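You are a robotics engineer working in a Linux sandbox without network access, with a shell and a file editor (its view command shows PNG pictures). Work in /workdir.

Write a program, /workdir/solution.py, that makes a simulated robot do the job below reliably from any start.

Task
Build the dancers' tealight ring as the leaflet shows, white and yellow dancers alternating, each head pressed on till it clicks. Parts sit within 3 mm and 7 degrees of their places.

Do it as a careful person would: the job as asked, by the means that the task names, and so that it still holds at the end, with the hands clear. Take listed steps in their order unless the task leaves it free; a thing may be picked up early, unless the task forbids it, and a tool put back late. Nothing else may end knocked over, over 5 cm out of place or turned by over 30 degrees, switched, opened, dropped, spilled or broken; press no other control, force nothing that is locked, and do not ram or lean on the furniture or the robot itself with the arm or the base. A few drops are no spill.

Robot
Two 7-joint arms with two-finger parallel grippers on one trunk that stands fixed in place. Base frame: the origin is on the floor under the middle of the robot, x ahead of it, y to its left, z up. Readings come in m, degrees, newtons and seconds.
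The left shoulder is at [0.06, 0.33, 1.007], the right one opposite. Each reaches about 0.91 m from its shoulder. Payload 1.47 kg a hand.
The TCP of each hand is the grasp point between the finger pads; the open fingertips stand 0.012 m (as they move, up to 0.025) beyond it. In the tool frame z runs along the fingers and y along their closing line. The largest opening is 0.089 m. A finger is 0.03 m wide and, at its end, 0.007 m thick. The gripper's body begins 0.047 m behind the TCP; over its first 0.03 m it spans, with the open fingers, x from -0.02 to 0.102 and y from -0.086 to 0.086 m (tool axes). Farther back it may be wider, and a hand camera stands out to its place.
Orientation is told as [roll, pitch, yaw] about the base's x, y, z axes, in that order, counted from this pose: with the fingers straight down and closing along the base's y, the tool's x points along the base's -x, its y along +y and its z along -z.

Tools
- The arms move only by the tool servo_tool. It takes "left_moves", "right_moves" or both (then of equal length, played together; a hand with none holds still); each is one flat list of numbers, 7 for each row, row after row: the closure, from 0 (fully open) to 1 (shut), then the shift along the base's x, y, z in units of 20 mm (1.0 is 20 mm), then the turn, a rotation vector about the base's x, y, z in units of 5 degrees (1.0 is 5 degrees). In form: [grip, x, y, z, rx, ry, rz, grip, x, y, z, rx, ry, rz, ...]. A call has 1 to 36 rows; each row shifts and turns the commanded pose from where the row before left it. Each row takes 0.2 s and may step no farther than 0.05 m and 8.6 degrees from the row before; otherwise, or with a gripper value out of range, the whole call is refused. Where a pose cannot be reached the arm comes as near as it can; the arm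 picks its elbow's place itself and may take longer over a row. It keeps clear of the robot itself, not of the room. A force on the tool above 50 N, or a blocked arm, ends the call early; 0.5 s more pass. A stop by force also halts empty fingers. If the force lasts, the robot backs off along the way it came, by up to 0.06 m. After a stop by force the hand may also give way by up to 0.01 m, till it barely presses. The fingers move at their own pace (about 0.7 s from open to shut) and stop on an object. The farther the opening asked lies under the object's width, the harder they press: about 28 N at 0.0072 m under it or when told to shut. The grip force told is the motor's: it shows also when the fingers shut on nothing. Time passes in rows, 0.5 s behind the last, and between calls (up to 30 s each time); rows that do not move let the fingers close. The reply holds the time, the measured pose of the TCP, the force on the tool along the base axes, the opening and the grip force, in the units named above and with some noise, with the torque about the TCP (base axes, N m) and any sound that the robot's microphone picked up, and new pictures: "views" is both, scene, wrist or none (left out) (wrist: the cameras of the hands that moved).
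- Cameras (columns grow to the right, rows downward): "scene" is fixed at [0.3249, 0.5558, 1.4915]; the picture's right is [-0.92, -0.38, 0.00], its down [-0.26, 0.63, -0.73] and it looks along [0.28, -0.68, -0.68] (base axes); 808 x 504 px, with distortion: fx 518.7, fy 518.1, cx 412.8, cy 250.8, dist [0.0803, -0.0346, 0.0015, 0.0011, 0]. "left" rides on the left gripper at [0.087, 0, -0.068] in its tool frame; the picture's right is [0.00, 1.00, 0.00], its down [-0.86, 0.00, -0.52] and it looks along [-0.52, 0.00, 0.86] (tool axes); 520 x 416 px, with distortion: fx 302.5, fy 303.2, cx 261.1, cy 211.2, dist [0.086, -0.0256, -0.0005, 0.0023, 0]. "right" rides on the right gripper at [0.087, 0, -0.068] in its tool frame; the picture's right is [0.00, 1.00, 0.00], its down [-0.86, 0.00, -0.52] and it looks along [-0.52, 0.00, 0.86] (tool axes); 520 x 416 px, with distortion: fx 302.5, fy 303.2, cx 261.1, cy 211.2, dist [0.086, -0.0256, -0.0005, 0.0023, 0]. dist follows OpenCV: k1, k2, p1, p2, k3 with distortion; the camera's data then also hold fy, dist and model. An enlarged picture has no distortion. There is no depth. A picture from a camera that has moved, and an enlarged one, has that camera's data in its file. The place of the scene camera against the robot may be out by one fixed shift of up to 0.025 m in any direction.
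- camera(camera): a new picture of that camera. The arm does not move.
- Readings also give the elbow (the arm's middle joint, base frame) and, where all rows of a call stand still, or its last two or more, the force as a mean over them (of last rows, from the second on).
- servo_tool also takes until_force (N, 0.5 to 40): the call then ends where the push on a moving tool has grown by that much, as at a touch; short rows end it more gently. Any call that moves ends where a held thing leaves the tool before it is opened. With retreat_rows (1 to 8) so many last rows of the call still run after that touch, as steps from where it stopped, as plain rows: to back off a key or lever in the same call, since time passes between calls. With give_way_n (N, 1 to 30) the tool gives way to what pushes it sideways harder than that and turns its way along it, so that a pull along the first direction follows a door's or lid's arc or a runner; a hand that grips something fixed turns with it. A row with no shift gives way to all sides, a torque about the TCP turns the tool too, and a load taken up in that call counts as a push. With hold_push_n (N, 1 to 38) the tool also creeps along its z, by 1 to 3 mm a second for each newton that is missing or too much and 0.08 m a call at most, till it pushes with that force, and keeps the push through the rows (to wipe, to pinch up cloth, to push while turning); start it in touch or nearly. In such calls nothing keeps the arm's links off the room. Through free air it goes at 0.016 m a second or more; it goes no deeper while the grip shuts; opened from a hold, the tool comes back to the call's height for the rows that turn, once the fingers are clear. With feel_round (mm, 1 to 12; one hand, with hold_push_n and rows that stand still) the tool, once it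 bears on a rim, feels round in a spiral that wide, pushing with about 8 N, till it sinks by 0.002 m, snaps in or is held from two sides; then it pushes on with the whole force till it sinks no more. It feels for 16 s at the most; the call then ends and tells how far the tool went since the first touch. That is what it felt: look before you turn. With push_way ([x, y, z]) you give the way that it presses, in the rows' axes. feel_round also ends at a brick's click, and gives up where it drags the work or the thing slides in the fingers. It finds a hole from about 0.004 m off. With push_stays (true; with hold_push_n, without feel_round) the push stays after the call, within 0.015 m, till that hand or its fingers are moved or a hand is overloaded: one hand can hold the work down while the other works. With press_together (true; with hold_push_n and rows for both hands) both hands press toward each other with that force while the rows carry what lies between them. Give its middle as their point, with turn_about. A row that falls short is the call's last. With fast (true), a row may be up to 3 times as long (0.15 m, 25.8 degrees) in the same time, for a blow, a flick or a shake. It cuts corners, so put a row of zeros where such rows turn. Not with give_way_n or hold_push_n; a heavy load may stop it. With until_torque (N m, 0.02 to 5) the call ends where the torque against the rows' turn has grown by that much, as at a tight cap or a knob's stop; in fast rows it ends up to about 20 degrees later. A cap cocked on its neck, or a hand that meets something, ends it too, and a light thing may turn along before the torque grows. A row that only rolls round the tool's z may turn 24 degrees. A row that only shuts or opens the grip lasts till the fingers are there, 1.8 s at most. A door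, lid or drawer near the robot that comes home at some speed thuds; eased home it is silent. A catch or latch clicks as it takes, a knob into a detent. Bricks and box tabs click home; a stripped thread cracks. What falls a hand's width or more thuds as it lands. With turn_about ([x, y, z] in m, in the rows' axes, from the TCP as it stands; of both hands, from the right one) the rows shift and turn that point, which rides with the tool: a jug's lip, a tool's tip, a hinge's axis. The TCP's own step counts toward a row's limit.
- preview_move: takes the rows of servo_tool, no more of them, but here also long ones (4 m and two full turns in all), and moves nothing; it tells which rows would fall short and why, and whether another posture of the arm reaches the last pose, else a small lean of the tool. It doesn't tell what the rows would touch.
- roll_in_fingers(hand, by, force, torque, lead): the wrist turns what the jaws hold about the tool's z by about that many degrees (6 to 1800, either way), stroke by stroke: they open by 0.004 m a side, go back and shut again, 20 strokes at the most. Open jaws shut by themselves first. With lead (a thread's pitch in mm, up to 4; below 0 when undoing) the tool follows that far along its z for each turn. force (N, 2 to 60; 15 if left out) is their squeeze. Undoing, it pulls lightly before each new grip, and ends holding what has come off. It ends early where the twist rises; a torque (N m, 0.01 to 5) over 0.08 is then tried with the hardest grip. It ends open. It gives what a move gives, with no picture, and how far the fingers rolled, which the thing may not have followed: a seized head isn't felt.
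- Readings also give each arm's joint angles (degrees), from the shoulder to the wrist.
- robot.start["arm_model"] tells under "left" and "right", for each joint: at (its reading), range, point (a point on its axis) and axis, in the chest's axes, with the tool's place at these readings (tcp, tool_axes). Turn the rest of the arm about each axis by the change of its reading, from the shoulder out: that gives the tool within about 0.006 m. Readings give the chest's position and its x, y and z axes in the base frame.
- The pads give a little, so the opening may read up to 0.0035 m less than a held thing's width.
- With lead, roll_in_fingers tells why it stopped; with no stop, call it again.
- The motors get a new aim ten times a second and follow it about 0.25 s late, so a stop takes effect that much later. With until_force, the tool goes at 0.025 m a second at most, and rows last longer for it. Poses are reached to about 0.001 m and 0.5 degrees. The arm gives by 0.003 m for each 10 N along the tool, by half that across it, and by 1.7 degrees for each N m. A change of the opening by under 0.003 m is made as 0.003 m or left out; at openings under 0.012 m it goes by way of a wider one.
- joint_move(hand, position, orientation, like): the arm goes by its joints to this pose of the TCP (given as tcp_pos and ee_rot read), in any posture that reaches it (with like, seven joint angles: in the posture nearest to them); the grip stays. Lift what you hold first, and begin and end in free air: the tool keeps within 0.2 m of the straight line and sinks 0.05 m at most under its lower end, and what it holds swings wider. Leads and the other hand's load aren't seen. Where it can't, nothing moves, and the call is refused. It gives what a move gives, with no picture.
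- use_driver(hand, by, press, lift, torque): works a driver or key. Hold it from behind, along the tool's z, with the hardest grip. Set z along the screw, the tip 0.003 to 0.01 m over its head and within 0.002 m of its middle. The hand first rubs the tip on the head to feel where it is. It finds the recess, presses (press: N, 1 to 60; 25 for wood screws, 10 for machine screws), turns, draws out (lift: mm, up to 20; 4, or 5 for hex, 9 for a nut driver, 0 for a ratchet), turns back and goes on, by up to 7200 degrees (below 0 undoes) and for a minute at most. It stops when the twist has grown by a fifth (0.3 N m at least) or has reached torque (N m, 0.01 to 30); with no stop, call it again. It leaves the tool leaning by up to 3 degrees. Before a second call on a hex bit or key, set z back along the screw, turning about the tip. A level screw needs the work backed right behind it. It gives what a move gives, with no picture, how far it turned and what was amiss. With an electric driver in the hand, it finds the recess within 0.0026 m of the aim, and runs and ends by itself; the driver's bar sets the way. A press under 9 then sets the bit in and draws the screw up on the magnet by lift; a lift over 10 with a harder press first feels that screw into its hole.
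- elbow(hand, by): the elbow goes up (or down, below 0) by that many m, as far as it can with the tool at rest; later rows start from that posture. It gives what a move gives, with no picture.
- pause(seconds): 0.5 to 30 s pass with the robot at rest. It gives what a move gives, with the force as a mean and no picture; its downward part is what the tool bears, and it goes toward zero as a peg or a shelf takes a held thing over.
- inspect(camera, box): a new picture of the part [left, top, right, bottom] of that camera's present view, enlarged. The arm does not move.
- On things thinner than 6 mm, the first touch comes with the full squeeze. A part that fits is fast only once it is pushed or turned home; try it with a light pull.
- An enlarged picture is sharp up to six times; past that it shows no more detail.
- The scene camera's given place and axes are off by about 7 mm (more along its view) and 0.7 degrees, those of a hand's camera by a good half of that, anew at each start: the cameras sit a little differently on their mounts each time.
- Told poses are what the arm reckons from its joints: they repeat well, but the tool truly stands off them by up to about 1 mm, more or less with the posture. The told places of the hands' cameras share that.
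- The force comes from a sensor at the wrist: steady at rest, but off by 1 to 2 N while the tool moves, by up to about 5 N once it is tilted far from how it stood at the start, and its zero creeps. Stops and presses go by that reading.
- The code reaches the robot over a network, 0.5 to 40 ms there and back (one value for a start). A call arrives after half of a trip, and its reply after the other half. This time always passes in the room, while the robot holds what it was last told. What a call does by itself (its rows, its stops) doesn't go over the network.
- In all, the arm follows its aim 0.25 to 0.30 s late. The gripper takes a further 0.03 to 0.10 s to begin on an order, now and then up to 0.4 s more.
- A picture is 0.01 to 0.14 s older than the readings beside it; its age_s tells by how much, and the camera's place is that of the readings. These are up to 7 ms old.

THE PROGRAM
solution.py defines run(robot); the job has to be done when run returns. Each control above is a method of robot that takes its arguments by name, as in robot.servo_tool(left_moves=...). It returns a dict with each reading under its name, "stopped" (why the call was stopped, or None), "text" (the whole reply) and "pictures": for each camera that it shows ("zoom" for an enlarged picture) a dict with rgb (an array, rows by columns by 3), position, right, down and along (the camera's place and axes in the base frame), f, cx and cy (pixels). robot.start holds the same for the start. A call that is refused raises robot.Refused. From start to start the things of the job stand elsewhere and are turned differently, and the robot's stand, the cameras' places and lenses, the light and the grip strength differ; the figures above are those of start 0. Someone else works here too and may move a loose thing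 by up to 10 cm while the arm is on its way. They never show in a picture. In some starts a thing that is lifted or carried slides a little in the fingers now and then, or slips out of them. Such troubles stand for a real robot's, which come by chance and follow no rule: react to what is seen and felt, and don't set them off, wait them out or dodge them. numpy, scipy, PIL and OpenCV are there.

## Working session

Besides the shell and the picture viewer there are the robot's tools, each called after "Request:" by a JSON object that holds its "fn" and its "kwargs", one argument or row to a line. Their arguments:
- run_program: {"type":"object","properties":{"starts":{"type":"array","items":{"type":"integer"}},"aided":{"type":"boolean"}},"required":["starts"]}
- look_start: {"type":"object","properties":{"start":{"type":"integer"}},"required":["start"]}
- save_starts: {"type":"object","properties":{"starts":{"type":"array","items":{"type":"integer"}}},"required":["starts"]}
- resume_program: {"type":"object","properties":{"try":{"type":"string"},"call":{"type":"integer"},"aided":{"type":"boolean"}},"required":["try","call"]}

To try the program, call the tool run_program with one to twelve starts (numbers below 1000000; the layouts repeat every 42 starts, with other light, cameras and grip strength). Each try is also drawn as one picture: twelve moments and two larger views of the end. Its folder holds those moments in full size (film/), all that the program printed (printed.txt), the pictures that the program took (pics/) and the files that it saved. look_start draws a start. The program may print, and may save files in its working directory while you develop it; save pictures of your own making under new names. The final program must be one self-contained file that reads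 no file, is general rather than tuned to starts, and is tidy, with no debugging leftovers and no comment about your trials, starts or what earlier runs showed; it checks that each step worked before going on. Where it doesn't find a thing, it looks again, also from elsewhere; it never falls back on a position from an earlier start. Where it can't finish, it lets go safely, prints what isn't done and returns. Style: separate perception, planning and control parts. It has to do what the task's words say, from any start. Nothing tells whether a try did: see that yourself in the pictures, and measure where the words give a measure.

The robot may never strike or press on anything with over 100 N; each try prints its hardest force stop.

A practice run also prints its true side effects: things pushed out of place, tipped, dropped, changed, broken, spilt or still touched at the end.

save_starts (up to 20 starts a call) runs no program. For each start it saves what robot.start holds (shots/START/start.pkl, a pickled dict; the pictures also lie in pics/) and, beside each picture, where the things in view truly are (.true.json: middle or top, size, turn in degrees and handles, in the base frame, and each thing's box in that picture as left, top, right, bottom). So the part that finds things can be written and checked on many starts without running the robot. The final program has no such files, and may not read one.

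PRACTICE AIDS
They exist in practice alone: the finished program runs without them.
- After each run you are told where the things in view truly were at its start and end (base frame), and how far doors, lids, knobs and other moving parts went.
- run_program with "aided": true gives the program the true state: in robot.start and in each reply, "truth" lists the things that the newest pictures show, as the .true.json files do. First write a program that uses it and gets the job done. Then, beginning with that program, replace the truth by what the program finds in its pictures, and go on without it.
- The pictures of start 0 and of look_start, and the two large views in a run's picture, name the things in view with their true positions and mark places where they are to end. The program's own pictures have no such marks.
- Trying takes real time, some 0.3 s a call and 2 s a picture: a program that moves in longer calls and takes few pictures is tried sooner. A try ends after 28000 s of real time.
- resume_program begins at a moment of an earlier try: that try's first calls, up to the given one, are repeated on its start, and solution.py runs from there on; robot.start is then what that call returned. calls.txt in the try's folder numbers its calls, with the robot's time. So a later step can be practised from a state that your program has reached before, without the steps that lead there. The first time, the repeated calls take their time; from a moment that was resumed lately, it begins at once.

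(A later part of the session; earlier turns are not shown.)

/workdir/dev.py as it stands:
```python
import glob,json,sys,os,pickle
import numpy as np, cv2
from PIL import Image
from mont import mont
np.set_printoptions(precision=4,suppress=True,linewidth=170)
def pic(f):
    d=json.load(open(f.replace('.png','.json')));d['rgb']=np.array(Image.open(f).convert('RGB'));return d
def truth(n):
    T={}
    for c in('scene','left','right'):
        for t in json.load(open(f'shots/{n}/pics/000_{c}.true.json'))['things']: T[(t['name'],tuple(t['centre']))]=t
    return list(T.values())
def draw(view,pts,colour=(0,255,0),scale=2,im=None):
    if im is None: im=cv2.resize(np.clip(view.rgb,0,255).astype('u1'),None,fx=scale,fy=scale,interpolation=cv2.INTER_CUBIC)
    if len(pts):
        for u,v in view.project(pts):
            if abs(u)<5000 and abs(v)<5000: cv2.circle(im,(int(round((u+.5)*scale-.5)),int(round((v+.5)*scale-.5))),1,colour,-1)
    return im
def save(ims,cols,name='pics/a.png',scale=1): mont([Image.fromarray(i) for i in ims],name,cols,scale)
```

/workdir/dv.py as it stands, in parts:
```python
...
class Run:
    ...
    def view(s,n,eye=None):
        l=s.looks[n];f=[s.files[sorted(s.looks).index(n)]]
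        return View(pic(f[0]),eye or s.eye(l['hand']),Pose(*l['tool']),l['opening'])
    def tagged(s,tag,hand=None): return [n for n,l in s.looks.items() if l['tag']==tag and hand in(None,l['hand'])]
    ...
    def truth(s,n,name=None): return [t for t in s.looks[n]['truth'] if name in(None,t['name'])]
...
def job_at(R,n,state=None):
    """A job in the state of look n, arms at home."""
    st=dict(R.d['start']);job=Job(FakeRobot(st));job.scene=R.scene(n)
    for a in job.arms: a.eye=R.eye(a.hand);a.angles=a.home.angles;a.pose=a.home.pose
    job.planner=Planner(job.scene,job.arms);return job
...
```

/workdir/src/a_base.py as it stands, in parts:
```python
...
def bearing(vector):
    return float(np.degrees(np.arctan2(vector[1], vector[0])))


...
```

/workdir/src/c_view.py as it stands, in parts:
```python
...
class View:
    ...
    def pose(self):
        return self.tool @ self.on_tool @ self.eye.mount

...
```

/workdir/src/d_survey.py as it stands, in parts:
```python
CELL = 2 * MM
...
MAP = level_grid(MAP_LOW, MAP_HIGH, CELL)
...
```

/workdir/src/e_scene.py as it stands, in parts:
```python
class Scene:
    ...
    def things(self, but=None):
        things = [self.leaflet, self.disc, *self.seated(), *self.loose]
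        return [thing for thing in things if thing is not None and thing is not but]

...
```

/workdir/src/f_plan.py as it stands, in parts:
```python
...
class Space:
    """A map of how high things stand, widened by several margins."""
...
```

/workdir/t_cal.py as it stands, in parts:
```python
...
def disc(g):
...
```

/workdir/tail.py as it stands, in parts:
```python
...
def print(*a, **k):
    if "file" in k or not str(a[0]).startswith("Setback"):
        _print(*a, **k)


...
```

```bash
cd /workdir && cat > t1.py <<'E'
from dv import *
R=Run('017_start10')
n=R.tagged('examine')[1]
job=job_at(R,R.tagged('take_stock')[-1] if 0 else n)
sc=job.scene
print('disc',sc.disc.pose.pos,'leaflet',sc.leaflet.pose.pos,bearing(sc.leaflet.pose.rot[:,0]),'rack',sc.table.rack)
for t in sc.loose: print(t.shape.name,np.round(t.middle,3),round(t.lean))
g=sc.table.ground
im=np.clip((Space(sc.table,sc.things()).heights[0]-.73)/.06*255,0,255).astype(np.uint8)
im=np.dstack([im,im,im]);im[sc.table.top>0,2]=np.maximum(im[sc.table.top>0,2],120)
print(MAP[0,0],MAP[-1,-1],MAP.shape,CELL)
cv2.imwrite('pics/a.png',cv2.resize(im[::-1,::-1],None,fx=1,fy=1))
E
python t1.py; sed -n 1,200p src/d_survey.py
```

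```text
disc [0.6024 0.0206 0.74  ] leaflet [0.8597 0.0472 0.74  ] 6.755901442197043 rack [0.633 0.276 0.748]
holder [ 0.875 -0.326  0.752] 1
tealight [ 0.907 -0.229  0.754] 0
tube [ 0.585 -0.397  0.778] 0
head [ 0.476 -0.052  0.749] 0
head [ 0.5   -0.153  0.749] 0
head [ 0.716 -0.42   0.757] 0
head [ 0.507 -0.215  0.748] 0
head [0.467 0.066 0.747] 0
head [ 0.619 -0.229  0.757] 0
white dancer [0.559 0.314 0.792] 1
yellow dancer [0.628 0.323 0.792] 0
yellow dancer [0.571 0.225 0.791] 0
white dancer [0.64  0.234 0.792] 0
white dancer [0.698 0.332 0.792] 0
yellow dancer [0.71  0.243 0.791] 0
head [ 0.556 -0.315  0.747] 0
[ 0.  -0.9  0. ] [1.298 0.898 0.   ] (650, 900, 3) 0.002


CELL = 2 * MM
MAP_LOW, MAP_HIGH = np.array([0.0, -0.9]), np.array([1.3, 0.9])
MAP = level_grid(MAP_LOW, MAP_HIGH, CELL)
FOUND, SURE = 0.35, 0.5
HOLE_DARKNESS = 0.15


def map_cells(points):
    cells = np.clip((points[..., :2] - MAP_LOW) / CELL + 0.5, 0, np.subtract(MAP.shape[:2], 1))
    return cells[..., 0].astype(np.intp), cells[..., 1].astype(np.intp)


def learn_table_tint(views):
    """The table is the greenest large area in a camera's pictures."""
    eye = views[0].eye
    points = level_grid((0.5, -0.45), (0.9, 0.6), 5 * MM).reshape(-1, 3) + UP * TABLE
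    tints = np.vstack([tint[seen] for tint, seen in (view.tints(points) for view in views)])
    usual = np.median(tints[tints[:, 0] < np.percentile(tints[:, 0], 30)], axis=0)
    for _ in range(4):
        usual = np.median(tints[np.linalg.norm(tints - usual, axis=1) < 0.03], axis=0)
    eye.table_tint = eye.table_tint + usual


def tidied(mask, operation, size):
    kernel = cv2.getStructuringElement(cv2.MORPH_ELLIPSE, (int(size / CELL) | 1,) * 2)
    return cv2.morphologyEx(mask.astype(np.uint8), operation, kernel)


def hulls(mask, least_area, merged=False):
    """Fills the convex outline of each large patch of a mask, or of all of them together."""
    patches = [patch for patch in cv2.findContours(mask, cv2.RETR_EXTERNAL, cv2.CHAIN_APPROX_SIMPLE)[0]
               if cv2.contourArea(patch) * CELL ** 2 > least_area]
    filled = np.zeros_like(mask)
    for patch in [np.vstack(patches)] if merged and patches else patches:
        cv2.fillConvexPoly(filled, cv2.convexHull(patch), 1)
    return filled > 0


class Table:
    """The table top, its mats, the rack's rails and the wall, mapped by their colours."""

    def __init__(self, views):
        votes = np.zeros((4, *MAP.shape[:2]))
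        for view in views:
            tints, seen = view.tints(MAP + UP * (TABLE + MAT) / 2)
            red, blue = tints[..., 0], tints[..., 1]
            wooden = (red > 0.18) & (red < 0.48) & (blue < -0.17)
            votes += seen & np.array([seen, (abs(red) < 0.03) & (abs(blue) < 0.03), wooden,
                                      wooden & (red < 0.3) & (blue > -0.32)])
        bare, wooden, pale = votes[1:] > 0.45 * votes[0]
        self.top = hulls(tidied(bare, cv2.MORPH_OPEN, 10 * MM), 0.003, merged=True)
        if not self.top.any():
            raise Trouble("the table is not in sight")
        self.low, self.high = MAP[self.top].min(axis=0), MAP[self.top].max(axis=0)
        wooden = tidied(wooden & self.top, cv2.MORPH_CLOSE, 6 * MM)
        mats = tidied(tidied(wooden, cv2.MORPH_OPEN, 60 * MM), cv2.MORPH_DILATE, 24 * MM) & wooden
        mats = tidied(tidied(mats, cv2.MORPH_CLOSE, 40 * MM), cv2.MORPH_OPEN, 26 * MM) > 0
        rails = tidied(tidied(pale & mats, cv2.MORPH_OPEN, 22 * MM), cv2.MORPH_CLOSE, 36 * MM) > 0
        labels = cv2.connectedComponents(mats.astype(np.uint8))[1]
        rack = MAP[(labels == np.bincount(labels[rails & mats], minlength=1).argmax()) & self.top]
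        self.rack = at_height((rack.min(axis=0) + rack.max(axis=0)) / 2, MAT)
        self.ground = np.select([MAP[..., 1] < self.low[1] + 4 * MM, rails, mats, self.top],
                                [3.0, MAT + 10 * MM, MAT, TABLE], TABLE - 0.02).astype(np.float32)

    def floors(self, point, radius):
        """The heights on which a thing near this point may rest."""
        around = point + np.vstack([ring(radius, 0, 12)[0], np.zeros(3)])
        heights = np.unique(self.ground[map_cells(around)])
        return [TABLE, MAT] + [float(z) for z in heights if MAT + MM < z < CLUTTER]


def placed(shape, rots, floors):
    return [shape.resting(rot).shifted(UP * floor) for rot in rots for floor in floors]


def levelled(pose):
    return Pose(at_height(pose.pos, TABLE), turn(UP, bearing(pose.rot[:, 0])))


def large_candidates(shape, views, table, step):
    """Rough places for the disc or the leaflet, which stand level on the table."""
    shifts = level_grid(table.low, table.high + (0.1, 0, 0), step).reshape(-1, 3)
    trials = [(pose, shifts) for pose in placed(shape, shape.standing(), [TABLE])]
    return [thing.pose for thing in searched(shape, views, trials, step, 3)]


def fitted_level(shape, views, pose, reach):
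    """Fits a large thing that stands level on the table."""
    fit = refined(shape, views, pose, (reach, reach, reach / 6), (0.1, 0.1, 4), reach)
    return judged(shape, views, levelled(fit.pose), slack=reach / 6)


def best_of(things, least):
    return max((thing for thing in things if thing.score > least), key=lambda thing: thing.score,
               default=None)


def find_parts(shape, views, low, high, poses, count):
    """Candidates for a loose part in a rectangle of the table, the likeliest first."""
    step = 2.5 * MM if shape is HEAD else 4 * MM
    trials = likely_trials(shape, views, poses, level_grid(low, high, step), step)
    fits = [refined(shape, views, thing.pose, 4 * MM, 1 if shape is HEAD else 5, reach=step)
            for thing in searched(shape, views, trials, step, 3 * count + 9) if thing.score > 0.4 * FOUND]
    return distinct([fit for fit in fits if fit.score > FOUND], count + 3, 0.7 * shape.width)


def find_again(thing, views, floors, rots, radius):
    """The best fit near where a thing was thought to be, in any of the given attitudes."""
    shape, step = thing.shape, max(1.5 * MM, radius / 15)
    shifts = level_grid(thing.middle - radius, thing.middle + radius, step).reshape(-1, 3)
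    rough = [hit for pose in placed(shape, rots, floors)
             for hit in searched(shape, views, [(pose, shifts)], step, 1)]
    rough = sorted(rough, key=lambda hit: -hit.score)[:6] + [thing]
    return best_of([refined(shape, views, hit.pose, 3 * MM, 8, reach=1.2 * step) for hit in rough], -1)


def calibrate(views, disc):
    """Fits a camera's seat on its hand to views of the disc from all round; gives the disc."""
    eye = views[0].eye

    def disc_pose(numbers):
        return Pose(disc.pose.pos + at_height(numbers[6:8], 0), spin(UP * numbers[8]) @ disc.pose.rot)

    def mount(numbers):
        return Pose(numbers[:3], spin(numbers[3:6]))

    def cameras(numbers):
        back = disc_pose(numbers).inverse()
        return [back @ view.tool @ view.on_tool @ mount(numbers) for view in views]

    def misfit(numbers):
        shown = [view.pixels(camera.to_local(DISC.middle))
                 for view, camera in zip(views, cameras(numbers))]
        return np.append(np.subtract(shown, middles) / 2, numbers / spreads)

    shifts = level_grid((-0.05, -0.05), (0.05, 0.05), 2.5 * MM).reshape(-1, 3)
    middles = [view.project(disc.middle + shifts[agreement(DISC, [view], disc.pose, shifts, 2 * MM).argmax()])
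               for view in views]
    spreads = np.array([4 * MM, 4 * MM, 7 * MM, 0.01, 0.01, 0.01, 0.02, 0.02, 0.05])
    rough = least_squares(misfit, np.zeros(len(spreads)), x_scale=spreads, loss="soft_l1").x
    numbers = align(DISC, views, cameras, spreads, np.geomspace(5 * MM, 0.4 * MM, 10), rough)
    eye.mount = mount(numbers)
    fits = [judged(DISC, [view], disc_pose(numbers)) for view in views]
    if len(fits) < 3 or min(fit.score for fit in fits) < FOUND:
        eye.mount = Pose()
        raise Trouble("the pictures of the disc do not agree")
    return fits[-1]


def hole_darkness(view, head, end):
    """How much darker than its rim the middle of one end of a head looks."""
    inner, outer = (np.vstack([ring(radius * MM, HEAD.height * end, 24)[0] for radius in radii])
                    for radii in ((0.7, 1.4, 2.1), (4.4, 5.0)))
    pixels = [view.project(head.pose.to_world(points)) for points in (inner, outer)]
    middle, rim = (np.percentile(view.sample(spot[None]).sum(axis=2), 25) for spot in pixels)
    return 1 - middle / max(rim, 1)


def with_hole_known(head, views):
    """The head with its foot at the hole's end, or None if the views show neither end."""
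    signs = [0.0, 0.0]
    for end, outward in enumerate((-head.pose.axis, head.pose.axis)):
        slants = [angle_between(outward, view.pose.pos - head.middle) for view in views]
        if min(slants) < 65:
            signs[end] = hole_darkness(views[np.argmin(slants)], head, end) - HOLE_DARKNESS
    if not any(signs):
        return None
    if signs[0] > signs[1]:
        return head
    return Thing(HEAD, head.pose.turned(turn(head.pose.rot[:, 0], 180), head.middle), head.score)
```

View /workdir/shots/10/pics/000_scene.png

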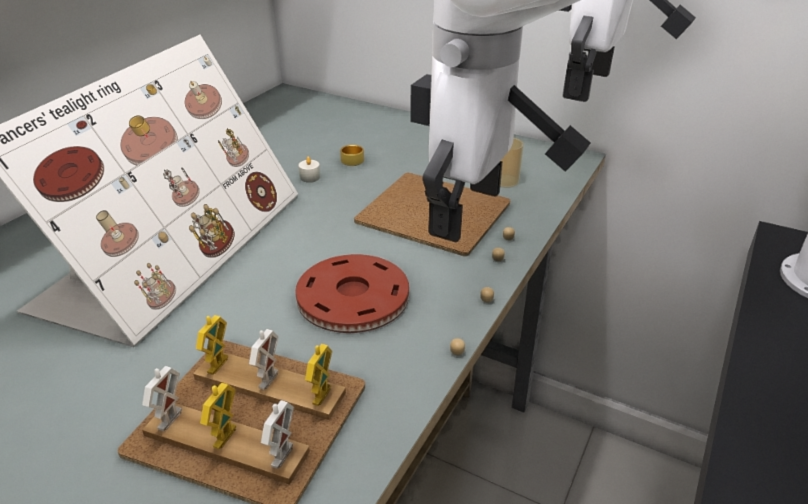

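```bash
cd /workdir && cat ed.py && cat src/c_view.py
```

```text
def sub(f,a,b):
    f=f if '/' in f or f=='tail.py' else __import__('glob').glob(f'/workdir/src/{f}_*.py')[0]
    s=open(f).read();assert s.count(a)==1,(f,a[:80],s.count(a));open(f,'w').write(s.replace(a,b))


# ======================================================================================
# Perception: shapes are laid over the hands' pictures and moved till their edges agree.
# ======================================================================================

class Eye:
    """What is learnt of a hand's camera: how it sits and how it shows the table's colour."""

    def __init__(self):
        self.mount = Pose()
        self.table_tint = np.zeros(2)


class View:
    """One picture with its lens, and the hand that took it."""

    def __init__(self, picture, eye, tool, opening):
        axes = np.array([picture[name] for name in ("right", "down", "along")], float).T
        told = Pose(picture["position"], Rotation.from_matrix(axes).as_matrix())
        self.eye, self.tool, self.on_tool = eye, tool, tool.inverse() @ told
        self.rgb = np.asarray(picture["rgb"], np.float32)
        self.focal = np.array([picture["f"], picture.get("fy", picture["f"])])
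        self.centre = np.array([picture["cx"], picture["cy"]])
        self.bend = np.array(picture.get("dist", np.zeros(5)), float)
        self.fields, self.others = {}, []
        self.free = np.ones(self.rgb.shape[:2], np.uint8)
        for low, high in finger_boxes(opening):
            self.cover(self.tool.to_world(box_skin(low - MM, high + MM, 0.02)))

    @property
    def pose(self):
        return self.tool @ self.on_tool @ self.eye.mount

    def cover(self, points):
        """Rules out the part of the picture that a convex body hides."""
        local = self.pose.to_local(points)
        local = local[local[:, 2] > 15 * MM]
        if len(local) > 2:
            hull = cv2.convexHull(np.rint(self.pixels(local)).astype(np.int32))
            cv2.fillConvexPoly(self.free, hull, 0)
            cv2.polylines(self.free, [hull], True, 0, 2 + int(2 * MM * self.scale(points.mean(axis=0))))

    def behind(self, clouds):
        view = copy.copy(self)
        view.free = self.free.copy()
        for cloud in clouds:
            view.cover(cloud)
        return view

    def among(self, things):
        """The view for fitting something that these things may partly hide."""
        view = copy.copy(self)
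        view.others = things
        return view

    def unhidden(self, local):
        return ~hidden(self.pose.to_world(local), self.pose.pos, self.others)

    def from_hand(self, tool):
        """The same lens on the hand in another pose, for working out where things will show."""
        view = copy.copy(self)
        view.tool = tool
        return view

    def between_fingers(self):
        """The view for what its own hand holds, which the fingers do not hide."""
        view = copy.copy(self)
        view.free = np.ones_like(self.free)
        return view

    def pixels(self, local):
        depth = np.maximum(local[..., 2], 1e-3)
        x, y = local[..., 0] / depth, local[..., 1] / depth
        if self.bend.any():
            k1, k2, p1, p2 = self.bend[:4]
            square = np.minimum(x * x + y * y, 2.0)
            gain = 1 + square * (k1 + k2 * square)
            x, y = (x * gain + 2 * p1 * x * y + p2 * (square + 2 * x * x),
                    y * gain + 2 * p2 * x * y + p1 * (square + 2 * y * y))
        return np.stack([x, y], axis=-1) * self.focal + self.centre

    def project(self, points):
        return self.pixels(self.pose.to_local(points))

    def cells(self, pixels):
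        """The nearest rows and columns, and which of the pixels are in plain sight."""
        height, width = self.free.shape
        columns = np.clip(pixels[..., 0] + 0.5, 0, width - 1).astype(np.intp)
        rows = np.clip(pixels[..., 1] + 0.5, 0, height - 1).astype(np.intp)
        inside = (columns > 1) & (columns < width - 2) & (rows > 1) & (rows < height - 2)
        return rows, columns, inside & (self.free[rows, columns] > 0)

    def scale(self, point):
        """Pixels to the metre at a point."""
        return self.focal[0] / max(self.pose.to_local(point)[2], 0.05)

    def sample(self, pixels):
        pixels = pixels.astype(np.float32)
        return cv2.remap(self.rgb, pixels[..., 0], pixels[..., 1], cv2.INTER_CUBIC,
                         borderMode=cv2.BORDER_REPLICATE)

    def tints(self, points):
        """The colour at the points, measured against the table's, and which are in sight."""
        if "tint" not in self.fields:
            light = np.log(cv2.GaussianBlur(self.rgb, (0, 0), 1.0) + 4)
            self.fields["tint"] = light[..., ::2] - light[..., 1:2]
        rows, columns, seen = self.cells(self.project(points))
        return self.fields["tint"][rows, columns] - self.eye.table_tint, seen

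    def grain(self, blur):
        """How the lines run near each pixel: their normal's doubled angle as a complex number."""
        blur = max(0.7, round(blur * 2) / 2)
        if blur not in self.fields:
            light = cv2.GaussianBlur(np.log(self.rgb + 25), (0, 0), 0.4 + 0.25 * blur)
            dx, dy = (cv2.Scharr(light, cv2.CV_32F, *order) / 32 for order in ((1, 0), (0, 1)))
            xx, yy, xy = (cv2.GaussianBlur((a * b).sum(axis=2), (0, 0), blur)
                          for a, b in ((dx, dx), (dy, dy), (dx, dy)))
            self.fields[blur] = (xx - yy + 2j * xy) / (xx + yy + 4e-4 / (1 + blur))
        return self.fields[blur]

    def lines_at(self, local, ways):
        """The pixels of points on lines, in the camera's frame, and the lines' normals there."""
        pixels = self.pixels(local)
        along = unit(self.pixels(local + 1e-4 * ways) - pixels)
        return pixels, along[:, ::-1] * (-1, 1)

    def edge_offsets(self, pixels, normals, reach):
        """How far along each normal the likeliest edge lies, and where there is one."""
        steps = np.arange(-np.ceil(reach) - 1.5, np.ceil(reach) + 1.6, 0.5)
        track = pixels[:, None] + steps[:, None] * normals[:, None]
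        sideways = normals[:, None, ::-1] * (-1, 1)
        colours = sum(self.sample(track + k * sideways) for k in (-1.2, 0, 1.2)) / 3
        slope = np.linalg.norm(colours[:, 2:] - colours[:, :-2], axis=2)
        before, here, after = slope[:, :-2], slope[:, 1:-1], slope[:, 2:]
        steps = steps[2:-2]
        worth = np.sqrt(here) * np.exp(-(steps / reach) ** 2 / 2)
        worth[(here <= before) | (here < after) | (here < 3)] = 0
        best = np.arange(len(pixels)), worth.argmax(axis=1)
        curve = np.minimum(before[best] - 2 * here[best] + after[best], -1e-6)
        offsets = steps[best[1]] + np.clip((before[best] - after[best]) / curve, -1, 1) / 4
        return offsets, (worth[best] > 0) & self.cells(pixels)[2]


def agreement(shape, views, pose, shifts, slack, most=400):
    """For each shift of a pose, how well the shape's edges run along lines in the pictures.

    1 is a perfect match and 0 is chance, as are lines that all run one way. slack is how far
    off an edge may lie.
    """
    total, weight = np.zeros(len(shifts)), np.zeros(len(shifts))
    central = pose.shifted(shifts.mean(axis=0))
    for view in views:
        camera = view.pose
        on_camera = camera.inverse() @ central
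        points, ways = shape.edges(central.to_local(camera.pos))
        keep = np.linspace(0, len(points) - 1, min(most, len(points))).astype(int)
        local = on_camera.to_world(points[keep])
        _, normals = view.lines_at(local, ways[keep] @ on_camera.rot.T)
        moves = (shifts - shifts.mean(axis=0)) @ camera.rot
        rows, columns, seen = view.cells(view.pixels(local + moves[:, None]))
        seen &= view.unhidden(local)
        field = view.grain(slack * view.scale(central.to_world(shape.middle)))
        found, wanted = field[rows, columns], (normals[:, 0] - 1j * normals[:, 1]) ** 2
        usual = (wanted * seen).sum(axis=1) / np.maximum(seen.sum(axis=1), 1)
        total += (found * (wanted - usual[:, None]) * seen).real.mean(axis=1)
        weight += seen.mean(axis=1) * (1 - np.abs(usual) ** 2)
    return total / np.maximum(weight + 0.05, 0.5)


def coloured(shape, views, pose, shifts):
    """For each shift of a pose, the share of the shape's spots that have the right colour."""
    right, count = np.zeros((2, len(shape.tints), len(shifts)))
    central = pose.shifted(shifts.mean(axis=0))
    for view in views:
        for k, spots in enumerate(shape.spots(central.to_local(view.pose.pos))):
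            tints, seen = view.tints(pose.to_world(spots) + shifts[:, None])
            seen &= ~hidden(central.to_world(spots), view.pose.pos, view.others)
            right[k] += (shape.has_colour(tints, k) & seen).sum(axis=1)
            count[k] += seen.sum(axis=1)
    shares = right / np.maximum(count, 4)
    shares[1:][count[1:] < 4] = 1
    return shares.min(axis=0)


NO_SHIFT = np.zeros((1, 3))


def judged(shape, views, pose, slack=0.5 * MM):
    """The thing at a pose, scored by its edges; the wrong colour lowers the score."""
    edges = agreement(shape, views, pose, NO_SHIFT, slack)[0]
    colour = coloured(shape, views, pose, NO_SHIFT)[0]
    return Thing(shape, pose, float(edges * min(1.0, colour / 0.5)))


def align(shape, views, cameras, spreads, reaches, start=0.0):
    """Finds the numbers that lay a shape's edges best on the pictures' edges.

    cameras(numbers) gives each view's camera in the shape's frame. spreads tells how far
    each number may stray from zero, and reaches how far edges are sought in each round.
    """
    spreads = np.asarray(spreads, float)
    loose = np.diag(spreads)[spreads > 0]
    state = (start * np.ones(len(spreads)))[spreads > 0] / spreads[spreads > 0]
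    for reach in reaches:
        now = cameras(state @ loose)
        nudged = [cameras((state + 1e-3 * step) @ loose) for step in np.eye(len(loose))]
        slopes, gaps, bounds = [], [], []
        for k, view in enumerate(views):
            points, ways = shape.edges(now[k].pos)
            pixels, normals = view.lines_at(now[k].to_local(points), ways @ now[k].rot)
            span = np.clip(reach * view.focal[0] / np.linalg.norm(now[k].pos - shape.middle), 1.5, 25)
            offsets, found = view.edge_offsets(pixels, normals, span)
            found &= view.unhidden(now[k].to_local(points))
            moved = np.array([view.pixels(other[k].to_local(points)) for other in nudged])
            slopes.append(((moved - pixels) * normals).sum(axis=2).T[found] / 1e-3)
            gaps.append(offsets[found])
            bounds.append(np.full(found.sum(), span / 4))
        slopes, gaps, bounds = map(np.concatenate, (slopes, gaps, bounds))
        step = np.zeros(len(state))
        for widen in (4, 2, 1, 1, 1):
            weights = 0.25 / ((widen * bounds) ** 2 + (gaps - slopes @ step) ** 2)
            step = np.linalg.solve(slopes.T * weights @ slopes + np.eye(len(state)),
                                   slopes.T @ (weights * gaps) - state)
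        state += step
    return state @ loose


def refined(shape, views, pose, shift, twist, reach=3 * MM, axes=np.eye(3)):
    """Fits a thing's pose; shift and twist bound the change along and about the axes.

    Its size is left a little loose, so that blurred edges are not taken for nearness.
    """
    middle = pose.to_world(shape.middle)

    def changed(numbers):
        return pose.turned(spin(axes @ numbers[3:6]), middle).shifted(axes @ numbers[:3])

    def cameras(numbers):
        back = changed(numbers).inverse()
        return [back @ place.shifted((place.pos - middle) * numbers[6]) for place in places]

    places = [view.pose for view in views]
    spreads = [*(np.ones(3) * shift), *np.radians(np.ones(3) * twist), 0.3 * MM / shape.width]
    reaches = np.geomspace(reach, 0.5 * MM, 6).tolist() + [0.5 * MM]
    return judged(shape, views, changed(align(shape, views, cameras, spreads, reaches)))


def level_grid(low, high, step):
    xs, ys = np.meshgrid(np.arange(low[0], high[0], step), np.arange(low[1], high[1], step),
                         indexing="ij")
    return np.stack([xs, ys, np.zeros_like(xs)], axis=-1)


def searched(shape, views, trials, step, count):
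    """The best places, well apart, for a shape; each trial is a pose with shifts to try."""
    found = []
    for pose, shifts in trials:
        tiles = (shifts - shifts.min(axis=0, initial=np.inf)) // (30 * step) @ (1, 1000, 0)
        for tile in (shifts[tiles == number] for number in np.unique(tiles)):
            centre = pose.to_world(shape.middle) + tile.mean(axis=0)
            near = [view for view in views if angle_between(view.pose.axis, centre - view.pose.pos) < 55]
            tile = tile[coloured(shape, near, pose, tile) > 0.35]
            if len(tile):
                scores = agreement(shape, near, pose, tile, 0.5 * step, most=70)
                found += [Thing(shape, pose.shifted(tile[k]), scores[k]) for k in np.argsort(-scores)[:12]]
    return distinct(found, count, 4 * step)


def likely_trials(shape, views, poses, grid, step):
    """Each pose with those shifts of a level grid where the pictures show the shape's colour."""
    @functools.lru_cache(maxsize=None)
    def layer(level):
        right, count = np.zeros((2, *grid.shape[:2]))
        for view in views:
            tints, seen = view.tints(grid + UP * level * step)
            right += seen & shape.has_colour(tints, 0)
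            count += seen
        return right / np.maximum(count, 1)

    for pose in poses:
        cells = np.rint(pose.to_world(shape.spots(pose.to_local(UP * 10))[0]) / step).astype(int)
        share = np.mean([np.roll(layer(z), (-x, -y), axis=(0, 1)) for x, y, z in cells], axis=0)
        yield pose, grid[share > 0.3]


def distinct(things, count, gap):
    """The best few things that lie at least a gap apart."""
    kept, middles = [], np.empty((0, 3))
    for thing in sorted(things, key=lambda thing: -thing.score):
        if len(kept) == count:
            break
        if not (np.linalg.norm((middles - thing.middle)[:, :2], axis=1) < gap).any():
            kept.append(thing)
            middles = np.vstack([middles, thing.middle])
    return kept
```

```bash
cd /workdir && ls runs/017_start15 runs/017_start15/film && python - <<'E'
import cv2,glob,numpy as np
ims=[]
for s in (15,18,13,14,19,11):
    f=sorted(glob.glob(f'runs/017_start{s}/film/*'))
    im=cv2.imread(f[-1]);print(f[-1],im.shape)
    cv2.putText(im,str(s),(10,30),0,1,(0,255,0),2);ims.append(cv2.resize(im,(808,504)))
cv2.imwrite('pics/a.png',np.vstack([np.hstack(ims[k:k+2]) for k in (0,2,4)]))
E
```

```text
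runs/017_start15:
calls.txt
film
film.png
log.txt
pics
printed.txt
rec.pkl
solution.py

runs/017_start15/film:
00_0s.png
01_47s.png
02_80s.png
03_116s.png
04_178s.png
05_249s.png
06_311s.png
07_428s.png
08_599s.png
09_797s.png
10_890s.png
11_991s.png
runs/017_start15/film/11_991s.png (400, 640, 3)
runs/017_start18/film/11_1071s.png (400, 640, 3)
runs/017_start13/film/11_992s.png (400, 640, 3)
runs/017_start14/film/11_702s.png (400, 640, 3)
runs/017_start19/film/11_635s.png (400, 640, 3)
runs/017_start11/film/11_1389s.png (400, 640, 3)
```

View /workdir/pics/a.png

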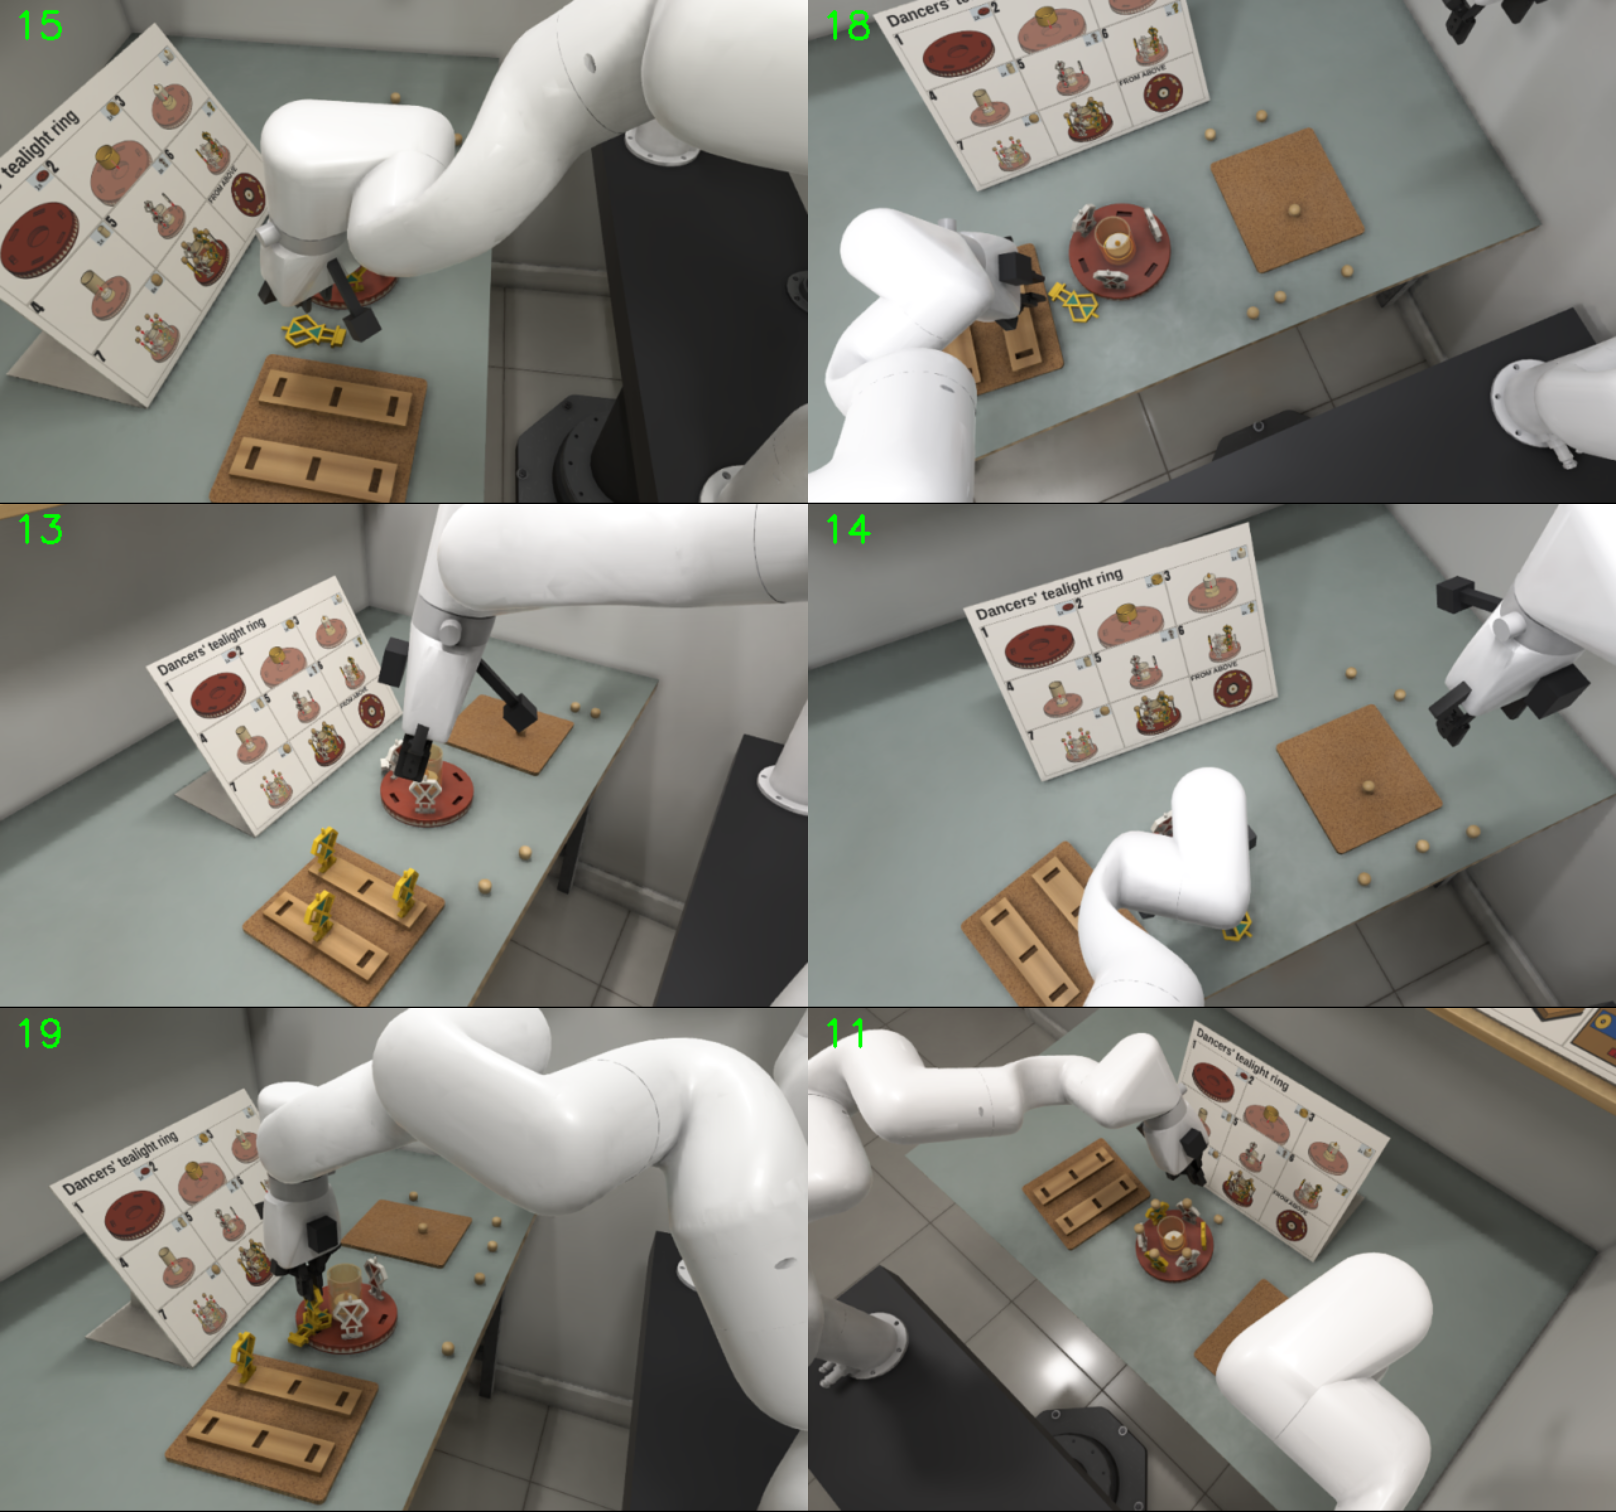

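```bash
cd /workdir && for r in runs/01[2-7]_start*; do if grep -q "slipped" $r/log.txt 2>/dev/null; then echo "== $r"; grep -v "    look " $r/log.txt | grep -B7 "!!!! TROUBLE.*slipped" | cut -c1-190 | sed 's/  */ /g'; fi; done 2>&1 | head -90
```

```text
== runs/013_start3
== runs/015_start3
[290 368.0] . servo l 4r g0.68 d[ -0.5 0.5 -94.3] -> [0.6445 0.2348 0.8694] F [-0.1 -0.2 -0.2] w 0.0279 
[291 368.0] confirmed yellow dancer [0.6447 0.2339 0.7917] lean 0.1 yaw 87.0 sc 0.00 | err [ 0.7 -0.1 0.7] tilt 0 yaw -93.0 (0.0s)
[292 369.0] . servo l 2r g0.68 d[ 0.6 -1.9 -15.8] -> [0.6452 0.2334 0.8621] F [ 0.2 -0.4 -0.2] w 0.0279 
[293 371.1] . servo l 3r g0.68 d[ -0.7 0.7 -48.9] {'until_force': 8} -> [0.6446 0.2337 0.829 ] F [ 0.1 -0.2 0. ] w 0.0279 
[294 372.2] . servo l 2r g1.00 d[0. 0. 0.] -> [0.6446 0.2337 0.8291] F [ 0.1 -0.1 0.2] w 0.0081 
[295 373.8] . servo l 5r g1.00 d[ 0. 0. 18.8] -> [0.6445 0.2334 0.8447] F [ 0.3 -0.2 -0.5] w 0.0081 
[296 375.2] . servo l 5r g1.00 d[ 0. 0. 119.1] -> [0.6445 0.2337 0.9394] F [ 0.5 -0.2 0.4] w 0.0 stopped in row 5 (left hand): the held thing left the tool; the comman 
[296 375.2] !!!! TROUBLE the yellow dancer slipped out of the fingers @ fill/pick/rise/move/line/rows/call
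== runs/016_start1
[ 60 102.6] . servo l 5r g1.00 d[ 0. 0. 18.8] -> [0.3449 0.0404 0.7905] F [-0.2 0.3 -0.8] w 0.0456 
[ 61 104.4] . servo l 6r g1.00 d[ 0. 0. 127.] -> [0.3449 0.0403 0.8966] F [-0.2 -0.2 -0.8] w 0.0456 
[ 62 104.4] in_hand holder [0.3448 0.0404 0.8736] lean 0.9 yaw 133.1 sc 0.86 | err [-0.2 -0.6 0.6] tilt 0 yaw 33.0 change [-0.5 -0.2 -0.1] (0.1s)
[ 63 105.9] . joint l -> [0.4926 0.0182 0.8961] F [-0.3 0.2 -0.7] w 0.0456 
[ 64 105.9] in_hand holder [0.4929 0.0177 0.8726] lean 0.3 yaw 137.0 sc 0.81 | err [-0.1 -0.3 -0.4] tilt 0 yaw 37.0 change [0.8 0.2 0.5] (0.1s)
[ 64 105.9] follow_disc disc [0.4923 0.0174 0.749 ] lean 0.0 yaw 17.0 sc 0.87 | err [ 0.3 -0.6 0. ] tilt 0 yaw -73.0 (0.0s)
[ 65 107.4] . servo l 5r g1.00 d[ -0.8 -0.5 -108.2] -> [0.4915 0.0171 0.8147] F [0. 0. 0.5] w 0.0 stopped in row 4 (left hand): the held thing left the tool; the comman 
[ 65 107.4] !!!! TROUBLE the holder slipped out of the fingers @ fill/insert/move/line/rows/call
== runs/016_start3
[177 233.7] . servo l 2r g0.68 d[ 1.5 -0.5 -14.7] -> [0.575 0.2364 0.8621] F [-0.2 -0.1 0.3] w 0.0279 
[178 235.7] . servo l 3r g0.68 d[ 0.2 1.3 -48.5] {'until_force': 8} -> [0.5751 0.2374 0.8297] F [ 0.2 -0.1 0.2] w 0.0279 
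[179 237.1] . servo l 2r g1.00 d[0. 0. 0.] -> [0.5755 0.2373 0.8296] F [-0.9 -0.3 -0.1] w 0.0081 
[180 238.6] . servo l 5r g1.00 d[ 0. 0. 18.8] -> [0.576 0.2375 0.8453] F [ 0.1 -0.3 0.1] w 0.0081 
[181 240.2] . servo l 5r g1.00 d[ 0. 0. 120.2] -> [0.5756 0.2376 0.9412] F [ 0.6 -0.3 0. ] w 0.0081 
[182 240.2] in_hand white dancer [0.576 0.2368 0.904 ] lean 0.2 yaw 88.1 sc 0.70 | err [-0. -0.2 1. ] tilt 0 yaw -92.0 change [ 0.7 -0.3 0.2] (0.1s)
[183 242.4] . joint l -> [0.58 0.1656 0.9421] F [-0.3 -1. -0.1] w 0.0 stopped (left hand): the held thing left the tool; the commanded pose thud
[183 242.4] !!!! TROUBLE the white dancer slipped out of the fingers @ fill/insert/travel/fly/swing/call
```

```bash
cd /workdir && cat > t1.py <<'E'
from dv import *
rows=[]
for s in (13,14,19):
    R=Run(f'017_start{s}')
    os.system(f"grep -n 'DEV DROP\\|!!!!' runs/017_start{s}/log.txt | cut -c1-150")
    ns=R.tagged('check_ring')
    print(ns)
    ims=[cv2.cvtColor(R.view(n).rgb.astype(np.uint8),cv2.COLOR_RGB2BGR) for n in (ns[-2],ns[-1],R.tagged('survey')[-1])]
    print([i.shape for i in ims])
    rows.append(np.hstack([cv2.resize(i,(520,416)) for i in ims]))
    print([(t['name'],t['centre'],t['tilt']) for t in R.truth(ns[-1],'dancer')])
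cv2.imwrite('pics/a.png',np.vstack(rows))
E
python t1.py
```

```text
94:[ 64   95.5] DEV DROP holder at 0.57 [ 0.5219 -0.0665  0.9041]
96:[ 65   96.7] !!!! TROUBLE DEV dropped holder @ fill/_insert2
186:[100  160.2] !!!! TROUBLE the holder is not where it was @ fill/put_aside/pick/confirmed
280:[135  230.9] !!!! TROUBLE the holder is not where it was @ fill/put_aside/pick/confirmed
531:[279  433.9] DEV DROP white dancer at 0.9 [0.6547 0.0418 0.9229]
533:[280  435.1] !!!! TROUBLE DEV dropped white dancer @ fill/_insert2
641:[332  531.3] !!!! TROUBLE the white dancer does not sit in its place @ fill/_insert2/insert/check_seat
788:[408  669.8] !!!! TROUBLE the white dancer cannot be seen from near @ fill/choose/examine/two_lookouts
858:[433  708.3] !!!! TROUBLE no loose white dancer is in sight @ fill/choose
929:[458  780.7] !!!! TROUBLE no loose white dancer is in sight @ fill/choose
1000:[483  848.3] !!!! TROUBLE no loose white dancer is in sight @ fill/choose
1071:[508  922.0] !!!! TROUBLE no loose white dancer is in sight @ fill/choose
1141:[533  991.5] !!!! TROUBLE no loose white dancer is in sight @ fill/choose
113:[ 78  112.0] DEV DROP holder at 0.36 [ 0.6231 -0.1824  0.8831]
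115:[ 79  113.2] !!!! TROUBLE DEV dropped holder @ fill/_insert2
491:[301  410.1] DEV DROP yellow dancer at 0.91 [ 0.5254 -0.0177  0.9156]
493:[302  412.0] !!!! TROUBLE DEV dropped yellow dancer @ fill/_insert2
600:[348  498.6] !!!! TROUBLE the left hand met something @ fill/_insert2/insert/move
647:[379  535.4] !!!! TROUBLE the left hand met something @ fill/_insert2/insert/move
663:[387  542.4] !!!! TROUBLE the left hand met something @ carry_on/_insert2/insert/move
710:[418  581.0] !!!! TROUBLE the left hand met something @ fill/_insert2/insert/move
726:[426  594.3] !!!! TROUBLE the left hand met something @ carry_on/_insert2/insert/move
773:[457  634.2] !!!! TROUBLE the left hand met something @ fill/_insert2/insert/move
789:[465  647.8] !!!! TROUBLE the left hand met something @ carry_on/_insert2/insert/move
836:[496  688.6] !!!! TROUBLE the left hand met something @ fill/_insert2/insert/move
852:[504  702.4] !!!! TROUBLE the left hand met something @ carry_on/_insert2/insert/move
112:[ 78  117.9] DEV DROP holder at 0.63 [ 0.5622 -0.0081  0.8901]
114:[ 79  119.1] !!!! TROUBLE DEV dropped holder @ fill/_insert2
449:[275  368.2] DEV DROP yellow dancer at 0.94 [0.6286 0.0899 0.9174]
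451:[276  369.4] !!!! TROUBLE DEV dropped yellow dancer @ fill/_insert2
553:[321  449.0] !!!! TROUBLE the left hand met something @ fill/_insert2/insert/move
602:[354  488.2] !!!! TROUBLE the left arm fell short @ fill/_insert2/insert/move
621:[365  500.0] !!!! TROUBLE the left arm fell short @ carry_on/_insert2/insert/move
669:[397  536.9] !!!! TROUBLE the left hand met something @ fill/_insert2/insert/move
685:[405  545.2] !!!! TROUBLE the left hand met something @ carry_on/_insert2/insert/move
732:[436  583.6] !!!! TROUBLE the left hand met something @ fill/_insert2/insert/move
748:[444  591.7] !!!! TROUBLE the left hand met something @ carry_on/_insert2/insert/move
795:[475  626.8] !!!! TROUBLE the left hand met something @ fill/_insert2/insert/move
811:[483  634.8] !!!! TROUBLE the left hand met something @ carry_on/_insert2/insert/move
[82, 84, 118, 120, 153, 155, 297, 299, 349, 351, 425, 427, 450, 452, 475, 477, 500, 502, 525, 527]
[(417, 520, 3), (417, 520, 3), (416, 520, 3)]
[('dancer', [0.654, -0.023, 0.762], 90), ('dancer', [0.553, 0.33, 0.791], 0), ('dancer', [0.559, 0.064, 0.791], 0), ('dancer', [0.62, 0.238, 0.791], 0), ('dancer', [0.649, 0.009, 0.791], 0), ('dancer', [0.48, 0.242, 0.791], 0)]
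[96, 98, 319, 321]
[(417, 520, 3), (417, 520, 3), (416, 520, 3)]
[('dancer', [0.537, 0.022, 0.791], 0), ('dancer', [0.598, 0.033, 0.791], 0), ('dancer', [0.636, -0.015, 0.791], 0), ('dancer', [0.652, 0.169, 0.791], 0), ('dancer', [0.555, -0.082, 0.791], 0), ('dancer', [0.487, -0.036, 0.758], 112)]
[96, 98, 293, 295]
[(417, 520, 3), (417, 520, 3), (416, 520, 3)]
[('dancer', [0.668, 0.023, 0.791], 0), ('dancer', [0.594, 0.279, 0.791], 0), ('dancer', [0.58, -0.037, 0.791], 0), ('dancer', [0.67, 0.194, 0.791], 0), ('dancer', [0.573, 0.068, 0.791], 0), ('dancer', [0.639, 0.073, 0.762], 90)]
```

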